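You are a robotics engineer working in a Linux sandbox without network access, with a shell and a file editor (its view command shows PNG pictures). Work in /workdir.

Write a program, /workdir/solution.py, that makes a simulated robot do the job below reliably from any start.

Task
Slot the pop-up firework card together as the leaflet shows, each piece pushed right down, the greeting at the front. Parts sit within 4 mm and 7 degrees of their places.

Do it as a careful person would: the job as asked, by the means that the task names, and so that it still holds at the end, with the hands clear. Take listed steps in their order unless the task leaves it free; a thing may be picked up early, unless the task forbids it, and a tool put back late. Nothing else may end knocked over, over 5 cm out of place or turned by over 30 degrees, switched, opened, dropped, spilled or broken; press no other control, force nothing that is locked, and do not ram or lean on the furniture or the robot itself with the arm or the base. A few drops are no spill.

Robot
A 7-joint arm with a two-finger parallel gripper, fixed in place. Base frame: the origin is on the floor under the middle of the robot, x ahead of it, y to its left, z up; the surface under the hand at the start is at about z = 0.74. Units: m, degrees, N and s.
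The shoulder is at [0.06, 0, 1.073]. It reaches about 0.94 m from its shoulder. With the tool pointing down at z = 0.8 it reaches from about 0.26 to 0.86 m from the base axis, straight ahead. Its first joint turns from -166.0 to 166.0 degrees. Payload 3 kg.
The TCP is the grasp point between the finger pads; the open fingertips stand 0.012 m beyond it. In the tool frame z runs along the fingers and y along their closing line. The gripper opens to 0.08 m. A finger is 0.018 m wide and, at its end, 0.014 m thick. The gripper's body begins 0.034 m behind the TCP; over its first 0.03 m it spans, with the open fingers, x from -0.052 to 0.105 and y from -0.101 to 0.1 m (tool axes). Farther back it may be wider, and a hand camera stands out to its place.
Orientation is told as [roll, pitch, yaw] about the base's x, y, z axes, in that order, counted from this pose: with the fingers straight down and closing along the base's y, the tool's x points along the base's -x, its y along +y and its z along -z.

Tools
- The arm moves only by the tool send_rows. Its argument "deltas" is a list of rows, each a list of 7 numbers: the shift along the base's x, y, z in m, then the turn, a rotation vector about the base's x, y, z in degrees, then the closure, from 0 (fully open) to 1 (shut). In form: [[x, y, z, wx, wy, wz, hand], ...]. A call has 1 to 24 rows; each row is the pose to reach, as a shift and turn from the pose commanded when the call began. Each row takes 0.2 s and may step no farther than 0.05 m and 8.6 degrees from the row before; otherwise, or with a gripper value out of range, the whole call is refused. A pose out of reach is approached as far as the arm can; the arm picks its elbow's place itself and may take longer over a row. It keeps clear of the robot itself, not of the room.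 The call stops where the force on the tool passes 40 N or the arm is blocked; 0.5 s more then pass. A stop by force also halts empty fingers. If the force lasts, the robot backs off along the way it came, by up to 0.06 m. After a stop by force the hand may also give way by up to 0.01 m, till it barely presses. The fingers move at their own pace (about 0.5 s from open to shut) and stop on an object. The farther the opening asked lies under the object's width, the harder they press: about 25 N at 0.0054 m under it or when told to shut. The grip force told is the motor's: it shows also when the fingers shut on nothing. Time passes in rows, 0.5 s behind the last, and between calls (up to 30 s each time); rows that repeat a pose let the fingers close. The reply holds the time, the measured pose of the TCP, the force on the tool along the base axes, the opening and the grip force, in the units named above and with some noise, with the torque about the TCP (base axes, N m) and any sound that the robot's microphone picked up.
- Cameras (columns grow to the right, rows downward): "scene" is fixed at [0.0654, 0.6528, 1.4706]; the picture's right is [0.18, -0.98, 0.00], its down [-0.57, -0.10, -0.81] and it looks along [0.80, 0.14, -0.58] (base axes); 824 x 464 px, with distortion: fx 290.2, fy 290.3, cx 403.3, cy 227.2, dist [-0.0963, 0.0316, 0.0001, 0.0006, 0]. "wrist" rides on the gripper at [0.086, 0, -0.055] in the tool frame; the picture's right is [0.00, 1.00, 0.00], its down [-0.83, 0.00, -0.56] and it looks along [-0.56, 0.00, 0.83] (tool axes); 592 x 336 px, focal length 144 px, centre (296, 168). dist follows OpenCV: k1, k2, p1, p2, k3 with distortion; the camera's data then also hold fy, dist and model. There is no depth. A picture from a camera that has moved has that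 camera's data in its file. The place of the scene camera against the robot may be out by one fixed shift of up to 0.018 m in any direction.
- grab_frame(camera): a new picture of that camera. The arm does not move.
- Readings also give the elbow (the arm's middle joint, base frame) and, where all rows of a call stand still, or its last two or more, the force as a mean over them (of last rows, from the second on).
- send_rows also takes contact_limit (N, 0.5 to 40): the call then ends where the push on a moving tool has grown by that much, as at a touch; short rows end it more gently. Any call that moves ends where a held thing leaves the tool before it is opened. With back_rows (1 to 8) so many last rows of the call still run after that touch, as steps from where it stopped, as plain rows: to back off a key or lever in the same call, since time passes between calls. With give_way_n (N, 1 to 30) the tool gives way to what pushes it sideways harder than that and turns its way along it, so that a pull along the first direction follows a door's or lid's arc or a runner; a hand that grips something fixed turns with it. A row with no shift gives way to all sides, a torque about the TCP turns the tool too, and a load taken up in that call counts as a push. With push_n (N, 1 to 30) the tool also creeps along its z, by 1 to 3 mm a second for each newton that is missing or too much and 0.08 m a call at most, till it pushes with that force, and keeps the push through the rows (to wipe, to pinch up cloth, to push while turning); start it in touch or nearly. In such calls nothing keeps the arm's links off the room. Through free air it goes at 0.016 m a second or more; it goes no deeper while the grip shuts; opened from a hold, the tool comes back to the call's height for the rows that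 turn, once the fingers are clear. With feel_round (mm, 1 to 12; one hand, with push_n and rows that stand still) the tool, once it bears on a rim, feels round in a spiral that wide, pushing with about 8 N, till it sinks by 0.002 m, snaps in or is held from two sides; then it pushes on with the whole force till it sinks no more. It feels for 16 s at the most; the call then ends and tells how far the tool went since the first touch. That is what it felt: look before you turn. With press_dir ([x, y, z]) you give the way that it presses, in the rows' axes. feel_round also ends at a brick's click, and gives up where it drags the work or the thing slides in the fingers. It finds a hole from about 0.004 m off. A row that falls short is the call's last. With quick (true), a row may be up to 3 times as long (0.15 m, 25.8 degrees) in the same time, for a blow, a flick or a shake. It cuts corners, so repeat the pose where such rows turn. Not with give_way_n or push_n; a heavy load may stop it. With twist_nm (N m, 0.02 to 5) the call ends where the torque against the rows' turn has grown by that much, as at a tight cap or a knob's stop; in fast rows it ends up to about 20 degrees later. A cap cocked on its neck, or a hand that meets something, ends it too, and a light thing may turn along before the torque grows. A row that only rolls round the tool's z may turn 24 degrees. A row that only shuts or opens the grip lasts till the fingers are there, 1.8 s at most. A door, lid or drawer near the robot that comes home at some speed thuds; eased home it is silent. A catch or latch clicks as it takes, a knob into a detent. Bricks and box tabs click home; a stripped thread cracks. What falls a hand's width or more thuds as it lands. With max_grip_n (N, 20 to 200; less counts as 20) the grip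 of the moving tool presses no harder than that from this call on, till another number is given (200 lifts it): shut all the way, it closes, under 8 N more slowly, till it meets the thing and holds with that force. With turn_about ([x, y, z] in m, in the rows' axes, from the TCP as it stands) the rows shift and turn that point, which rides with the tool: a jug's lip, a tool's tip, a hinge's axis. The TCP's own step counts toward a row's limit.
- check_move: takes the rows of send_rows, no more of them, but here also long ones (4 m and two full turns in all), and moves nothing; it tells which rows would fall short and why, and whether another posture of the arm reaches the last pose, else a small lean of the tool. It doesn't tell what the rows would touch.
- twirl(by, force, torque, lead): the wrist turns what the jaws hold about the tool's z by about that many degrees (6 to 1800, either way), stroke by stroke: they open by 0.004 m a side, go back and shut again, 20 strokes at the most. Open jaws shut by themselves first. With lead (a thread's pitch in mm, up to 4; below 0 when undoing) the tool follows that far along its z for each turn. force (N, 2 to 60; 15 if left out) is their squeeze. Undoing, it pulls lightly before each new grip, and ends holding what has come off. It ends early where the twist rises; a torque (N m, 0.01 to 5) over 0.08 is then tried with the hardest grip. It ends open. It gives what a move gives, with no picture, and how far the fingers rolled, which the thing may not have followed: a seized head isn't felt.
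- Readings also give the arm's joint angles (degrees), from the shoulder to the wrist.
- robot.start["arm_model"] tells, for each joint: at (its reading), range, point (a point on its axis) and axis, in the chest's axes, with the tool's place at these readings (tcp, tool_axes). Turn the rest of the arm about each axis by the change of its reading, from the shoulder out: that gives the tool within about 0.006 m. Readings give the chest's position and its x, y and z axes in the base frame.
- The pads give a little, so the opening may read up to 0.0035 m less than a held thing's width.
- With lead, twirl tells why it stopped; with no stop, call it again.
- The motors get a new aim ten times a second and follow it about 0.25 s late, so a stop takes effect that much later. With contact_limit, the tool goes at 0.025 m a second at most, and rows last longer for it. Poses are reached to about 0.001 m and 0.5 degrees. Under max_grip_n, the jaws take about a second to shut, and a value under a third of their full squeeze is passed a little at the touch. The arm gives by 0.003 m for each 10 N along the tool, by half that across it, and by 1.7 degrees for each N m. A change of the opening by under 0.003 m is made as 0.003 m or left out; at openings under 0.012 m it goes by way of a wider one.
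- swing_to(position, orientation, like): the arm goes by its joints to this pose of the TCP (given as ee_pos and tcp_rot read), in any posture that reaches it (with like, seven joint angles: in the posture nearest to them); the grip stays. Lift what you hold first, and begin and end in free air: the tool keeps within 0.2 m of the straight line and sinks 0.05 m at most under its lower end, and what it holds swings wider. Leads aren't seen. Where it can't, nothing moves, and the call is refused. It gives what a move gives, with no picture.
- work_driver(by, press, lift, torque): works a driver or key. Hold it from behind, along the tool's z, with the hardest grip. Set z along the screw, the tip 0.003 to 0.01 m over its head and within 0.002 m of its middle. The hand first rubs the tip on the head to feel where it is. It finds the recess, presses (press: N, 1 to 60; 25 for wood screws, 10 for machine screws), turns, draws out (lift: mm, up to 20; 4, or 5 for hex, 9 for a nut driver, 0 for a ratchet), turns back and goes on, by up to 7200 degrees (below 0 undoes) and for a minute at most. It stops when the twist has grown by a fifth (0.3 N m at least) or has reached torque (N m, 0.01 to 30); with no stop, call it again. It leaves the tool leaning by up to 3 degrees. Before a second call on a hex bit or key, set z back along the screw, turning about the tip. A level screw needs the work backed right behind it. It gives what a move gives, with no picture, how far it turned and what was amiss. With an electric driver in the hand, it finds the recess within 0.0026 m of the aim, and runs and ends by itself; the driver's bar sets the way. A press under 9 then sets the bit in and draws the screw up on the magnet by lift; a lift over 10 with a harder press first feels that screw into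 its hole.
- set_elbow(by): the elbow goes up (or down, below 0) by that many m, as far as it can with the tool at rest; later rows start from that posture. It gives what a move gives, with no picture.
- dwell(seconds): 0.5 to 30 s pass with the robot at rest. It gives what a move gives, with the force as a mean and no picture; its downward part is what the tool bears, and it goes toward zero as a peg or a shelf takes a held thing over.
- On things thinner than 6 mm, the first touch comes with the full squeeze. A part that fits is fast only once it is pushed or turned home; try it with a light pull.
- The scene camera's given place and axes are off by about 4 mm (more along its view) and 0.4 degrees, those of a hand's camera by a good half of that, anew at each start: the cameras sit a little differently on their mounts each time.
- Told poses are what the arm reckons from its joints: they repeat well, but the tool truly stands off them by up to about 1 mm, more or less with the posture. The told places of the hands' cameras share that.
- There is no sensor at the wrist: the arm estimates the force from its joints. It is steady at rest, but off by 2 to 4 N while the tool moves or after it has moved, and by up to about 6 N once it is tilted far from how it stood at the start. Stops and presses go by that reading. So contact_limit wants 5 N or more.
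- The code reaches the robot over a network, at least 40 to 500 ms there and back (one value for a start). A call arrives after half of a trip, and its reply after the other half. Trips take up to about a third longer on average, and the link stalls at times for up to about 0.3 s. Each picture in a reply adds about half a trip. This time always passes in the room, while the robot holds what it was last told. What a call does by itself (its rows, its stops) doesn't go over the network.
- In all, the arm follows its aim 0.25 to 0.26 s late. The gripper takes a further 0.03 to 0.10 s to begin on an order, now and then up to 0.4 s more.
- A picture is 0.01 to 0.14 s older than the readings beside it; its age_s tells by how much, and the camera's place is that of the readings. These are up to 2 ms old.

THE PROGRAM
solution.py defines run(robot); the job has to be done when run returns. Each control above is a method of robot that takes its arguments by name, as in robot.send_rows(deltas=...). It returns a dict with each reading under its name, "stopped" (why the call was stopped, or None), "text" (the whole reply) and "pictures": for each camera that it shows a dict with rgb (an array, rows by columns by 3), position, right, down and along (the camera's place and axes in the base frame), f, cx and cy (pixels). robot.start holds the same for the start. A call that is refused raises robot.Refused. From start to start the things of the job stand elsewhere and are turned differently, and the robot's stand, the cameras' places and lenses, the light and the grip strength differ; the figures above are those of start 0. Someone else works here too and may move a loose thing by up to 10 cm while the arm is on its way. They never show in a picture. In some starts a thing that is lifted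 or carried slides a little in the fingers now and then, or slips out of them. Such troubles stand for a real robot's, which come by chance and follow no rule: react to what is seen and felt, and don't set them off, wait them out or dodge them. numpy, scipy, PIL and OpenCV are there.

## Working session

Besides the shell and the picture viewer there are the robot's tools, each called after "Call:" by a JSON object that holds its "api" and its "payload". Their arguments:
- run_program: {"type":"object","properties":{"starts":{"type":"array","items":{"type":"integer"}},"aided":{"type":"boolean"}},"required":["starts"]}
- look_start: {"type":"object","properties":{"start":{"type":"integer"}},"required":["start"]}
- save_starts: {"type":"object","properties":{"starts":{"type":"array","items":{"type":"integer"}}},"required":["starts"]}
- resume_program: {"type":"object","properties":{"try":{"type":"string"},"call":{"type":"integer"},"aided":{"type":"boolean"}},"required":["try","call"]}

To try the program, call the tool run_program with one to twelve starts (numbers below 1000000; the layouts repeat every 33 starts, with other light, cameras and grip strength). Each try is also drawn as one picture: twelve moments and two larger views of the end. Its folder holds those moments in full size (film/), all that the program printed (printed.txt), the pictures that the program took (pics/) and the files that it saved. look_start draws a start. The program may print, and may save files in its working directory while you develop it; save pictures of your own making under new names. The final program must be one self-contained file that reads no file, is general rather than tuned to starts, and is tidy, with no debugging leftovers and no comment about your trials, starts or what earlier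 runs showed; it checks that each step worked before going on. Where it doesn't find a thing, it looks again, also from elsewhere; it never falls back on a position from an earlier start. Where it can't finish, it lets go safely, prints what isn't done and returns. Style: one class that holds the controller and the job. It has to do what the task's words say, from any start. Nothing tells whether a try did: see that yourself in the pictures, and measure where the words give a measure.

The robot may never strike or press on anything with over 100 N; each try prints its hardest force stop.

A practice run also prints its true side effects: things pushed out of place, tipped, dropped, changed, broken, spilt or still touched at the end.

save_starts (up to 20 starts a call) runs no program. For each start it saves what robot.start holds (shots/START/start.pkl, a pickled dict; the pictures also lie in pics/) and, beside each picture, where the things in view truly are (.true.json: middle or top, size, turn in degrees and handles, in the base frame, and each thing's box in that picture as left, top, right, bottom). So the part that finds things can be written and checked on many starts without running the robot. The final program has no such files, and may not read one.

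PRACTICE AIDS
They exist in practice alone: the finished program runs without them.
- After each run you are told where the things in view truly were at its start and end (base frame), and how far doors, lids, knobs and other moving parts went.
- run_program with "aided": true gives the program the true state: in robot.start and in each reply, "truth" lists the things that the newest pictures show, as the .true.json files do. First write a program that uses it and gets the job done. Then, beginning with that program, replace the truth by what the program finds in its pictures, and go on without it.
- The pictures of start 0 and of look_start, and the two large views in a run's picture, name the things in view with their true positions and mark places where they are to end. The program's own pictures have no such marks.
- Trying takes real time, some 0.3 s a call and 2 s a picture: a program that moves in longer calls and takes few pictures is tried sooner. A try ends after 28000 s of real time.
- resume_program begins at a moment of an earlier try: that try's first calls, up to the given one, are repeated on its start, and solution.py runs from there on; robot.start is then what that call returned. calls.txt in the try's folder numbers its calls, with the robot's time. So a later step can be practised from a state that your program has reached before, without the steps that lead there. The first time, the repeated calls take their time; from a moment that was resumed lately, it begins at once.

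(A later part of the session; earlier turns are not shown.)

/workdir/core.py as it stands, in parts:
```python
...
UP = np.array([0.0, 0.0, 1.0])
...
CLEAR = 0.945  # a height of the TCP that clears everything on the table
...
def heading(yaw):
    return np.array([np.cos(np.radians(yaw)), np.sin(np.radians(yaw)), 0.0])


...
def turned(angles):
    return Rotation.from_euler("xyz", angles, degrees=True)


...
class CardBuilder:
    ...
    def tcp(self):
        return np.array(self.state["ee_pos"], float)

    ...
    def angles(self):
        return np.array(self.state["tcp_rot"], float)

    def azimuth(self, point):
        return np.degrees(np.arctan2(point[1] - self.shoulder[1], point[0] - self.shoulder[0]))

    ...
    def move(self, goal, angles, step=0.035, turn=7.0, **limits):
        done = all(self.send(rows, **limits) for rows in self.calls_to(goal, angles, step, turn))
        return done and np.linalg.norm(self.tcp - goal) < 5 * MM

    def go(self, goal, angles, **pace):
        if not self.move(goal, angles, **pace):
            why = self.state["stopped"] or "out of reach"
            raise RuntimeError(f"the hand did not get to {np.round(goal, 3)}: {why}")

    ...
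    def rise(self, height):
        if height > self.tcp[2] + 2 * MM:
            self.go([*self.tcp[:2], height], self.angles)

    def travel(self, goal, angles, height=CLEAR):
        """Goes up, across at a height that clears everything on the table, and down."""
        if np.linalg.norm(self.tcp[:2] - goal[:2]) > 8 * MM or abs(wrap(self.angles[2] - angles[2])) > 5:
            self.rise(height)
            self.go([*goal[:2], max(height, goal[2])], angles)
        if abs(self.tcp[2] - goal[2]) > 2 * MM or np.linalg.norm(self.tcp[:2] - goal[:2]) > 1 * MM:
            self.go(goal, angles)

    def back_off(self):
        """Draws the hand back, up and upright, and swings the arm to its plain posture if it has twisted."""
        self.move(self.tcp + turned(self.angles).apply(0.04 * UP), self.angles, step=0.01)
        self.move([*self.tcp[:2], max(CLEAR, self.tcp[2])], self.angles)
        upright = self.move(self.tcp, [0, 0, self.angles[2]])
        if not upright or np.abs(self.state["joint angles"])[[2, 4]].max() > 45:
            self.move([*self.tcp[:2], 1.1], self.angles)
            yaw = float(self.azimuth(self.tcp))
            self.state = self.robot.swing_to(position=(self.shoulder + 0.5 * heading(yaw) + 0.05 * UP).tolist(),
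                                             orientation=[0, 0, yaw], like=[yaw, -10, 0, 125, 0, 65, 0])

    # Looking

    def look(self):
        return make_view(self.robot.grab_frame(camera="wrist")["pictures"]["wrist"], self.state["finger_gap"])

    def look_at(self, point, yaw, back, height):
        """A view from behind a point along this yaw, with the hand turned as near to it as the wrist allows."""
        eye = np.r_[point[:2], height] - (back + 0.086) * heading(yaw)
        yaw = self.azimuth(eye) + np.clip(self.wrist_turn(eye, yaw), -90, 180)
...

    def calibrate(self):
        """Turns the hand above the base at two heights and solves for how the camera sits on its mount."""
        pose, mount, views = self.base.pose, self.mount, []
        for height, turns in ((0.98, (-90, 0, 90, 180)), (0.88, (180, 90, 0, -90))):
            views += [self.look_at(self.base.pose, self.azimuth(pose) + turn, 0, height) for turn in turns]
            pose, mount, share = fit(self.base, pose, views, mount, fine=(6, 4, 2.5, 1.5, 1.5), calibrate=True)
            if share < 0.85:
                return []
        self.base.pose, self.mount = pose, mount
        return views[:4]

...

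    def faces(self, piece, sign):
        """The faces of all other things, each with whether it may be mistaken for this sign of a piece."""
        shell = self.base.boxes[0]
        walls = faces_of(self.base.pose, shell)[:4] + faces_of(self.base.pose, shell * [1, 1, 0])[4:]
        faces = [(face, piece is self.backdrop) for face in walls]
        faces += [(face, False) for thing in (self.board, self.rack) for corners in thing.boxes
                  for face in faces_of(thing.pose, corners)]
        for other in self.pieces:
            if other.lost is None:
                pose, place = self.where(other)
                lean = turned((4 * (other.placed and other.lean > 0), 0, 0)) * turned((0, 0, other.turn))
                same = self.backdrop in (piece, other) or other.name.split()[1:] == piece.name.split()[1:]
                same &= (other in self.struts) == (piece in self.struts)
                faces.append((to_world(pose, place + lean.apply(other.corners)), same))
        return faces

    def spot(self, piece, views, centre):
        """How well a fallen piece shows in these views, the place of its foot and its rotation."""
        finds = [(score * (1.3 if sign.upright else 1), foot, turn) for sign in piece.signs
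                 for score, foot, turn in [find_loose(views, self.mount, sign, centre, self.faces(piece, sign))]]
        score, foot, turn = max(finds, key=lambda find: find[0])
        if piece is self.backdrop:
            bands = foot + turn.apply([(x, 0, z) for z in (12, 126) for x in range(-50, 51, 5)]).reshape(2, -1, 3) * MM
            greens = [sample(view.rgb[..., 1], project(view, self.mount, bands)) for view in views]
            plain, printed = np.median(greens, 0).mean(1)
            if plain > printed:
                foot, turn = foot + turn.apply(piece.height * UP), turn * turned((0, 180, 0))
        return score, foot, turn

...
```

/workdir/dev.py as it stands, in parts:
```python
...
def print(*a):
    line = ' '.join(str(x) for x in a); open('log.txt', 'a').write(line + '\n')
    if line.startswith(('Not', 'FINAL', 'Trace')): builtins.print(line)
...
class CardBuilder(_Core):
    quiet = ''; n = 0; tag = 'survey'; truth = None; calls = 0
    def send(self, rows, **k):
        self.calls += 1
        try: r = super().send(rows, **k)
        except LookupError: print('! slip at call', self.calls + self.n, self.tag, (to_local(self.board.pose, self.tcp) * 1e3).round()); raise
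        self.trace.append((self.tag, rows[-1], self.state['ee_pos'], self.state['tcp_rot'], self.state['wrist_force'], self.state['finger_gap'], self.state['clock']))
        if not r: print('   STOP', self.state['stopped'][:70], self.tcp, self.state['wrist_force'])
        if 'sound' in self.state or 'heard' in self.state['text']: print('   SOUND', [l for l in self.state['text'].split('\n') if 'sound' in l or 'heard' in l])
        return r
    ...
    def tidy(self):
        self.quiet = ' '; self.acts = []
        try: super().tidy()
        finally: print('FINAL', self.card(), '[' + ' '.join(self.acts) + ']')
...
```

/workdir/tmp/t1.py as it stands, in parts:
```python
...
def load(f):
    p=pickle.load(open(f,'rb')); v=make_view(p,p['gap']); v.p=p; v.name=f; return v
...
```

```bash
cd /workdir; python3 - <<'E'
s=open('core.py').read()
def rep(a,b,n=1):
    global s
    assert s.count(a)==n,(a,s.count(a))
    s=s.replace(a,b)
old=s[s.index("    def back_off(self):"):s.index("    # Looking")]
rep(old,'''    def untwist(self):
        """Swings the arm, high above the table, into its plain posture with the elbow up."""
        self.move([*self.tcp[:2], 1.08], self.angles)
        yaw = float(np.clip(self.azimuth(self.tcp), -50, 50))
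        self.state = self.robot.swing_to(position=(self.shoulder + 0.56 * heading(yaw)).tolist(),
                                         orientation=[0, 0, yaw], like=[yaw, 0, 0, 115, 0, 65, 0])

    def back_off(self):
        """Draws the hand back along its fingers, raises it and turns it upright."""
        self.move(self.tcp + turned(self.angles).apply(0.04 * UP), self.angles, step=0.01)
        self.move([*self.tcp[:2], max(CLEAR, self.tcp[2])], self.angles)
        if not self.move(self.tcp, [0, 0, self.angles[2]]):
            self.untwist()

''')
rep('''            self.rise(height)
            self.go([*goal[:2], max(height, goal[2])], angles)
''','''            self.rise(height)
            _, _, upper_arm, _, forearm, _, _ = self.state["joint angles"]
            if self.held is None and (abs(upper_arm) > 20 or abs(forearm) > 45):
                self.untwist()
            self.go([*goal[:2], max(height, goal[2])], angles)
''')
rep("def faces(self, piece, sign):","def faces(self, piece):")
rep("self.faces(piece, sign)","self.faces(piece)")
rep("mistaken for this sign of a piece","mistaken for this piece")
open('core.py','w').write(s)
s=open('dev.py').read()
rep("self.state['finger_gap'], self.state['clock']))","self.state['finger_gap'], self.state['clock'], self.state['joint angles']))")
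rep("quiet = '';","quiet = ' ';")
rep("    def calibrate(self):","    def untwist(self):\n        print('! untwist', self.tag, self.state['joint angles']); self.calls += 1; super().untwist()\n    def calibrate(self):")
open('dev.py','w').write(s)
E
cat core.py dev.py > solution.py
```

```text
(no output)
```

Call:
{"api": "run_program", "payload": {"starts": [58,68,70,63,64,65], "aided": true}}

```text
start 58: the program ran to its end; ended at 659 s after 530 calls; force stops 0; side effects: none; picture: runs/066_start58/film.png
truly, at the start (base frame, m): pop-up card base middle [0.502, 0.31, 0.765], turned 77.0 degrees; slotted card strut middle [0.658, 0.178, 0.763], turned 60.0 degrees; slotted card strut middle [0.71, 0.148, 0.763], turned 60.0 degrees; slotted card strut middle [0.762, 0.118, 0.763], turned 60.0 degrees; short firework cut-out middle [0.302, 0.458, 0.781], turned -46.0 degrees; short firework cut-out middle [0.348, 0.411, 0.781], turned -46.0 degrees; short firework cut-out middle [0.256, 0.506, 0.781], turned -46.0 degrees; medium firework cut-out middle [0.402, 0.464, 0.794], turned -46.0 degrees; medium firework cut-out middle [0.309, 0.558, 0.794], turned -46.0 degrees; medium firework cut-out middle [0.355, 0.511, 0.794], turned -46.0 degrees; tall firework cut-out middle [0.364, 0.612, 0.807], turned -46.0 degrees; tall firework cut-out middle [0.457, 0.517, 0.807], turned -46.0 degrees; tall firework cut-out middle [0.41, 0.565, 0.807], turned -46.0 degrees; night sky backdrop middle [0.771, 0.254, 0.818], turned -30.0 degrees; cut-out board middle [0.355, 0.511, 0.751], turned -46.0 degrees
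truly, at the end (base frame, m): pop-up card base middle [0.507, 0.307, 0.765], turned -46.0 degrees; slotted card strut middle [0.479, 0.337, 0.776], turned 44.0 degrees; slotted card strut middle [0.507, 0.308, 0.776], turned 44.0 degrees; slotted card strut middle [0.535, 0.279, 0.776], turned 44.0 degrees; short firework cut-out middle [0.451, 0.31, 0.798], turned -46.0 degrees; short firework cut-out middle [0.479, 0.28, 0.798], turned -46.0 degrees; short firework cut-out middle [0.507, 0.252, 0.798], turned -46.0 degrees; medium firework cut-out middle [0.468, 0.326, 0.811], turned -46.0 degrees; medium firework cut-out middle [0.496, 0.297, 0.811], turned -46.0 degrees; medium firework cut-out middle [0.524, 0.268, 0.811], turned -46.0 degrees; tall firework cut-out middle [0.486, 0.343, 0.824], turned -46.0 degrees; tall firework cut-out middle [0.514, 0.314, 0.824], turned -46.0 degrees; tall firework cut-out middle [0.542, 0.285, 0.824], turned -46.0 degrees; night sky backdrop middle [0.535, 0.335, 0.835], turned -46.0 degrees; cut-out board middle [0.355, 0.511, 0.751], turned -46.0 degrees; strut board middle [0.729, 0.183, 0.751], turned -30.0 degrees
FINAL -40,0/0 1,0/0 41,0/0 | +0,+0/0 +1,-1/0 +1,-0/0 +1,-2/5 +1,-3/5 +1,-3/5 +1,-4/5 +1,-4/5 +2,-4/5 bd +1,-0/0 []

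start 68: the program ran to its end; ended at 724 s after 555 calls; force stops 0; side effects: none; picture: runs/066_start68/film.png
truly, at the start (base frame, m): pop-up card base middle [0.552, 0.376, 0.765], turned 108.0 degrees; slotted card strut middle [0.662, 0.202, 0.763], turned 55.0 degrees; slotted card strut middle [0.711, 0.167, 0.763], turned 55.0 degrees; slotted card strut middle [0.76, 0.133, 0.763], turned 55.0 degrees; short firework cut-out middle [0.332, 0.499, 0.781], turned -43.0 degrees; short firework cut-out middle [0.381, 0.454, 0.781], turned -43.0 degrees; short firework cut-out middle [0.284, 0.543, 0.781], turned -43.0 degrees; medium firework cut-out middle [0.432, 0.509, 0.794], turned -43.0 degrees; medium firework cut-out middle [0.335, 0.598, 0.794], turned -43.0 degrees; medium firework cut-out middle [0.383, 0.553, 0.794], turned -43.0 degrees; tall firework cut-out middle [0.387, 0.655, 0.807], turned -43.0 degrees; tall firework cut-out middle [0.484, 0.565, 0.807], turned -43.0 degrees; tall firework cut-out middle [0.436, 0.61, 0.807], turned -43.0 degrees; night sky backdrop middle [0.782, 0.267, 0.818], turned -35.0 degrees
truly, at the end (base frame, m): pop-up card base middle [0.557, 0.374, 0.765], turned -42.0 degrees; slotted card strut middle [0.527, 0.401, 0.776], turned 48.0 degrees; slotted card strut middle [0.557, 0.375, 0.776], turned 48.0 degrees; slotted card strut middle [0.587, 0.348, 0.776], turned 48.0 degrees; short firework cut-out middle [0.501, 0.372, 0.798], turned -42.0 degrees; short firework cut-out middle [0.531, 0.346, 0.798], turned -42.0 degrees; short firework cut-out middle [0.56, 0.319, 0.798], turned -42.0 degrees; medium firework cut-out middle [0.517, 0.39, 0.811], turned -42.0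 degrees; medium firework cut-out middle [0.547, 0.362, 0.811], turned -42.0 degrees; medium firework cut-out middle [0.576, 0.336, 0.811], turned -42.0 degrees; tall firework cut-out middle [0.533, 0.408, 0.824], turned -42.0 degrees; tall firework cut-out middle [0.563, 0.381, 0.824], turned -42.0 degrees; tall firework cut-out middle [0.593, 0.355, 0.824], turned -42.0 degrees; night sky backdrop middle [0.583, 0.404, 0.835], turned -42.0 degrees; strut board middle [0.733, 0.2, 0.751], turned -35.0 degrees; cut-out board middle [0.383, 0.553, 0.751], turned -43.0 degrees
FINAL -39,0/0 0,1/0 41,1/0 | +1,+0/0 +0,+1/0 -0,+0/0 +0,-2/5 +2,-3/5 +0,-3/5 +0,-4/5 +1,-4/5 +0,-3/5 bd +0,+1/0 []

start 70: the program ran to its end; ended at 743 s after 605 calls; force stops 0; side effects: none; picture: runs/066_start70/film.png
truly, at the start (base frame, m): pop-up card base middle [0.604, 0.366, 0.765], turned -13.0 degrees; slotted card strut middle [0.743, 0.191, 0.763], turned 47.0 degrees; slotted card strut middle [0.787, 0.15, 0.763], turned 47.0 degrees; slotted card strut middle [0.831, 0.109, 0.763], turned 47.0 degrees; short firework cut-out middle [0.417, 0.489, 0.781], turned -41.0 degrees; short firework cut-out middle [0.466, 0.446, 0.781], turned -41.0 degrees; short firework cut-out middle [0.367, 0.533, 0.781], turned -41.0 degrees; medium firework cut-out middle [0.516, 0.502, 0.794], turned -41.0 degrees; medium firework cut-out middle [0.417, 0.589, 0.794], turned -41.0 degrees; medium firework cut-out middle [0.466, 0.545, 0.794], turned -41.0 degrees; tall firework cut-out middle [0.467, 0.647, 0.807], turned -41.0 degrees; tall firework cut-out middle [0.566, 0.56, 0.807], turned -41.0 degrees; tall firework cut-out middle [0.517, 0.603, 0.807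], turned -41.0 degrees; night sky backdrop middle [0.871, 0.24, 0.818], turned -43.0 degrees
truly, at the end (base frame, m): pop-up card base middle [0.628, 0.349, 0.765], turned -41.0 degrees; slotted card strut middle [0.598, 0.375, 0.776], turned 49.0 degrees; slotted card strut middle [0.628, 0.349, 0.776], turned 49.0 degrees; slotted card strut middle [0.658, 0.323, 0.776], turned 49.0 degrees; short firework cut-out middle [0.573, 0.346, 0.798], turned -41.0 degrees; short firework cut-out middle [0.602, 0.32, 0.798], turned -42.0 degrees; short firework cut-out middle [0.632, 0.294, 0.798], turned -41.0 degrees; medium firework cut-out middle [0.588, 0.364, 0.811], turned -42.0 degrees; medium firework cut-out middle [0.617, 0.338, 0.811], turned -41.0 degrees; medium firework cut-out middle [0.648, 0.312, 0.811], turned -41.0 degrees; tall firework cut-out middle [0.604, 0.383, 0.824], turned -41.0 degrees; tall firework cut-out middle [0.634, 0.356, 0.824], turned -41.0 degrees; tall firework cut-out middle [0.666, 0.333, 0.824], turned -41.0 degrees; night sky backdrop middle [0.654, 0.379, 0.835], turned -41.0 degrees; strut board middle [0.815, 0.179, 0.751], turned -43.0 degrees; cut-out board middle [0.466, 0.545, 0.751], turned -41.0 degrees
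FINAL -39,1/0 0,1/0 40,1/0 | +1,+1/0 -0,+1/0 -1,+1/0 +0,-1/5 -1,-2/5 -0,-1/5 -0,-2/5 +0,-3/5 -1,+1/0 bd +0,+2/0 [l3]

start 63: the program ran to its end; ended at 892 s after 645 calls; force stops 0; side effects: none; picture: runs/066_start63/film.png
truly, at the start (base frame, m): pop-up card base middle [0.565, 0.403, 0.765], turned -101.0 degrees; slotted card strut middle [0.725, 0.273, 0.763], turned 35.0 degrees; slotted card strut middle [0.76, 0.224, 0.763], turned 35.0 degrees; slotted card strut middle [0.794, 0.174, 0.763], turned 35.0 degrees; short firework cut-out middle [0.335, 0.566, 0.781], turned -43.0 degrees; short firework cut-out middle [0.384, 0.522, 0.781], turned -43.0 degrees; short firework cut-out middle [0.287, 0.611, 0.781], turned -43.0 degrees; medium firework cut-out middle [0.435, 0.577, 0.794], turned -43.0 degrees; medium firework cut-out middle [0.338, 0.666, 0.794], turned -43.0 degrees; medium firework cut-out middle [0.386, 0.622, 0.794], turned -43.0 degrees; tall firework cut-out middle [0.39, 0.723, 0.807], turned -43.0 degrees; tall firework cut-out middle [0.487, 0.633, 0.807], turned -43.0 degrees; tall firework cut-out middle [0.439, 0.678, 0.807], turned -43.0 degrees; night sky backdrop middle [0.86, 0.294, 0.818], turned -55.0 degrees; cut-out board middle [0.386, 0.622, 0.751], turned -43.0 degrees
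truly, at the end (base frame, m): pop-up card base middle [0.568, 0.406, 0.765], turned -42.0 degrees; slotted card strut middle [0.538, 0.433, 0.776], turned 48.0 degrees; slotted card strut middle [0.568, 0.406, 0.776], turned 48.0 degrees; slotted card strut middle [0.598, 0.38, 0.776], turned 48.0 degrees; short firework cut-out middle [0.514, 0.402, 0.798], turned -42.0 degrees; short firework cut-out middle [0.542, 0.378, 0.798], turned -42.0 degrees; short firework cut-out middle [0.571, 0.351, 0.798], turned -42.0 degrees; medium firework cut-out middle [0.528, 0.421, 0.811], turned -42.0 degrees; medium firework cut-out middle [0.558, 0.394, 0.811], turned -42.0 degrees; medium firework cut-out middle [0.587, 0.368, 0.811], turned -42.0 degrees; tall firework cut-out middle [0.544, 0.44, 0.824], turned -42.0 degrees; tall firework cut-out middle [0.574, 0.413, 0.824], turned -42.0 degrees; tall firework cut-out middle [0.604, 0.387, 0.824], turned -42.0 degrees; night sky backdrop middle [0.594, 0.435, 0.835], turned -42.0 degrees; strut board middle [0.792, 0.247, 0.751], turned -54.0 degrees; cut-out board middle [0.377, 0.607, 0.751], turned -43.0 degrees
FINAL -40,0/0 0,0/0 40,0/0 | +2,-0/5 -1,+0/0 -1,-1/0 +0,-3/5 +1,-3/5 -0,-3/5 -0,-4/5 -0,-4/5 -0,-4/5 bd +0,-0/0 [l3 l6 l3]

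start 64: the program ran to its end; ended at 715 s after 538 calls; force stops 0; side effects: none; picture: runs/066_start64/film.png
truly, at the start (base frame, m): pop-up card base middle [0.412, 0.422, 0.765], turned -143.0 degrees; slotted card strut middle [0.579, 0.242, 0.763], turned 46.0 degrees; slotted card strut middle [0.622, 0.2, 0.763], turned 46.0 degrees; slotted card strut middle [0.665, 0.159, 0.763], turned 46.0 degrees; short firework cut-out middle [0.221, 0.545, 0.781], turned -43.0 degrees; short firework cut-out middle [0.27, 0.5, 0.781], turned -43.0 degrees; short firework cut-out middle [0.173, 0.59, 0.781], turned -43.0 degrees; medium firework cut-out middle [0.321, 0.555, 0.794], turned -43.0 degrees; medium firework cut-out middle [0.224, 0.645, 0.794], turned -43.0 degrees; medium firework cut-out middle [0.272, 0.6, 0.794], turned -43.0 degrees; tall firework cut-out middle [0.276, 0.701, 0.807], turned -43.0 degrees; tall firework cut-out middle [0.373, 0.611, 0.807], turned -43.0 degrees; tall firework cut-out middle [0.325, 0.656, 0.807], turned -43.0 degrees; night sky backdrop middle [0.708, 0.288, 0.818], turned -44.0 degrees; strut board middle [0.65, 0.229, 0.751], turned -44.0 degrees
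truly, at the end (base frame, m): pop-up card base middle [0.431, 0.407, 0.765], turned -43.0 degrees; slotted card strut middle [0.402, 0.435, 0.776], turned 47.0 degrees; slotted card strut middle [0.431, 0.407, 0.776], turned 47.0 degrees; slotted card strut middle [0.461, 0.38, 0.776], turned 47.0 degrees; short firework cut-out middle [0.376, 0.406, 0.798], turned -43.0 degrees; short firework cut-out middle [0.405, 0.379, 0.798], turned -43.0 degrees; short firework cut-out middle [0.434, 0.351, 0.798], turned -42.0 degrees; medium firework cut-out middle [0.391, 0.424, 0.811], turned -43.0 degrees; medium firework cut-out middle [0.421, 0.396, 0.811], turned -43.0 degrees; medium firework cut-out middle [0.451, 0.368, 0.811], turned -43.0 degrees; tall firework cut-out middle [0.408, 0.442, 0.824], turned -43.0 degrees; tall firework cut-out middle [0.438, 0.414, 0.824], turned -43.0 degrees; tall firework cut-out middle [0.467, 0.387, 0.824], turned -43.0 degrees; night sky backdrop middle [0.458, 0.436, 0.835], turned -43.0 degrees; cut-out board middle [0.271, 0.599, 0.751], turned -43.0 degrees; strut board middle [0.65, 0.229, 0.751], turned -44.0 degrees
FINAL -40,1/0 0,0/0 40,1/0 | +0,+1/0 +0,+1/0 +0,+0/0 -1,-2/5 +0,-2/5 +1,-2/5 -1,-3/5 +0,-3/5 +0,-3/5 bd +0,+1/0 []

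start 65: the program ran to its end; ended at 852 s after 581 calls; force stops 0; side effects: none; picture: runs/066_start65/film.png
truly, at the start (base frame, m): pop-up card base middle [0.536, 0.457, 0.765], turned 131.0 degrees; slotted card strut middle [0.648, 0.237, 0.763], turned 41.0 degrees; slotted card strut middle [0.687, 0.191, 0.763], turned 41.0 degrees; slotted card strut middle [0.726, 0.146, 0.763], turned 41.0 degrees; short firework cut-out middle [0.295, 0.548, 0.781], turned -42.0 degrees; short firework cut-out middle [0.344, 0.504, 0.781], turned -42.0 degrees; short firework cut-out middle [0.246, 0.592, 0.781], turned -42.0 degrees; medium firework cut-out middle [0.394, 0.56, 0.794], turned -42.0 degrees; medium firework cut-out middle [0.295, 0.648, 0.794], turned -42.0 degrees; medium firework cut-out middle [0.345, 0.604, 0.794], turned -42.0 degrees; tall firework cut-out middle [0.347, 0.705, 0.807], turned -42.0 degrees; tall firework cut-out middle [0.445, 0.618, 0.807], turned -42.0 degrees; tall firework cut-out middle [0.396, 0.662, 0.807], turned -42.0 degrees; night sky backdrop middle [0.78, 0.271, 0.818], turned -49.0 degrees; cut-out board middle [0.345, 0.604, 0.751], turned -42.0 degrees
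truly, at the end (base frame, m): pop-up card base middle [0.546, 0.453, 0.765], turned -42.0 degrees; slotted card strut middle [0.516, 0.479, 0.776], turned 49.0 degrees; slotted card strut middle [0.546, 0.453, 0.776], turned 48.0 degrees; slotted card strut middle [0.576, 0.427, 0.776], turned 48.0 degrees; short firework cut-out middle [0.491, 0.45, 0.798], turned -41.0 degrees; short firework cut-out middle [0.52, 0.424, 0.798], turned -41.0 degrees; short firework cut-out middle [0.55, 0.397, 0.798], turned -41.0 degrees; medium firework cut-out middle [0.506, 0.468, 0.811], turned -41.0 degrees; medium firework cut-out middle [0.536, 0.441, 0.811], turned -42.0 degrees; medium firework cut-out middle [0.567, 0.417, 0.811], turned -42.0 degrees; tall firework cut-out middle [0.522, 0.486, 0.824], turned -41.0 degrees; tall firework cut-out middle [0.553, 0.46, 0.824], turned -42.0 degrees; tall firework cut-out middle [0.582, 0.434, 0.824], turned -42.0 degrees; night sky backdrop middle [0.572, 0.482, 0.835], turned -41.0 degrees; cut-out board middle [0.345, 0.604, 0.751], turned -42.0 degrees; strut board middle [0.716, 0.217, 0.751], turned -49.0 degrees
FINAL -40,-1/0 0,0/0 39,0/0 | +1,-0/0 -0,-0/0 -0,-1/1 -0,-3/5 +0,-3/5 -1,-0/0 -0,-5/5 +0,-3/5 -1,-4/5 bd +0,-0/0 [l8]
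```

```bash
cd /workdir; python3 tmp/ss.py 065 | grep -v FINAL; grep untwist runs/065*/log.txt | cut -c1-150; python3 - <<'E'
import pickle,glob,numpy as np
for f in sorted(glob.glob('/workdir/runs/065*/trace.pk')):
    j=np.array([r[7] for r in pickle.load(open(f,'rb'))[3:]]); print(f[14:25],j.min(0),j.max(0))
E
```

```text
grep: runs/065*/log.txt: No such file or directory
```

```bash
cd /workdir && cp core.py solution.py && python3 -c "import solution; print('ok')" && wc -l solution.py && python3 tmp/ss.py 066 | tail -60; grep -c untwist runs/066*/log.txt
```

```text
ok
1454 solution.py
== 066_start58
  FINAL -40,0/0 1,0/0 41,0/0 | +0,+0/0 +1,-1/0 +1,-0/0 +1,-2/5 +1,-3/5 +1,-3/5 +1,-4/5 +1,-4/5 +2,-4/5 bd +1,-0/0 []
== 066_start63
  FINAL -40,0/0 0,0/0 40,0/0 | +2,-0/5 -1,+0/0 -1,-1/0 +0,-3/5 +1,-3/5 -0,-3/5 -0,-4/5 -0,-4/5 -0,-4/5 bd +0,-0/0 [l3 l6 l3]
== 066_start64
  FINAL -40,1/0 0,0/0 40,1/0 | +0,+1/0 +0,+1/0 +0,+0/0 -1,-2/5 +0,-2/5 +1,-2/5 -1,-3/5 +0,-3/5 +0,-3/5 bd +0,+1/0 []
== 066_start65
  FINAL -40,-1/0 0,0/0 39,0/0 | +1,-0/0 -0,-0/0 -0,-1/1 -0,-3/5 +0,-3/5 -1,-0/0 -0,-5/5 +0,-3/5 -1,-4/5 bd +0,-0/0 [l8]
== 066_start68
  FINAL -39,0/0 0,1/0 41,1/0 | +1,+0/0 +0,+1/0 -0,+0/0 +0,-2/5 +2,-3/5 +0,-3/5 +0,-4/5 +1,-4/5 +0,-3/5 bd +0,+1/0 []
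== 066_start70
  slip at c302 take medium teal [17 -20 125] > v46[-277 22 55] r0 t0 > untwist grip [29.0, 40.8, 29.1, 82.8, -20.9, 61.9, -159.7] > grip w3 0,0RS ok
  FINAL -39,1/0 0,1/0 40,1/0 | +1,+1/0 -0,+1/0 -1,+1/0 +0,-1/5 -1,-2/5 -0,-1/5 -0,-2/5 +0,-3/5 -1,+1/0 bd +0,+2/0 [l3]
runs/066_start58/log.txt:6
runs/066_start63/log.txt:7
runs/066_start64/log.txt:6
runs/066_start65/log.txt:6
runs/066_start68/log.txt:10
runs/066_start70/log.txt:4
```

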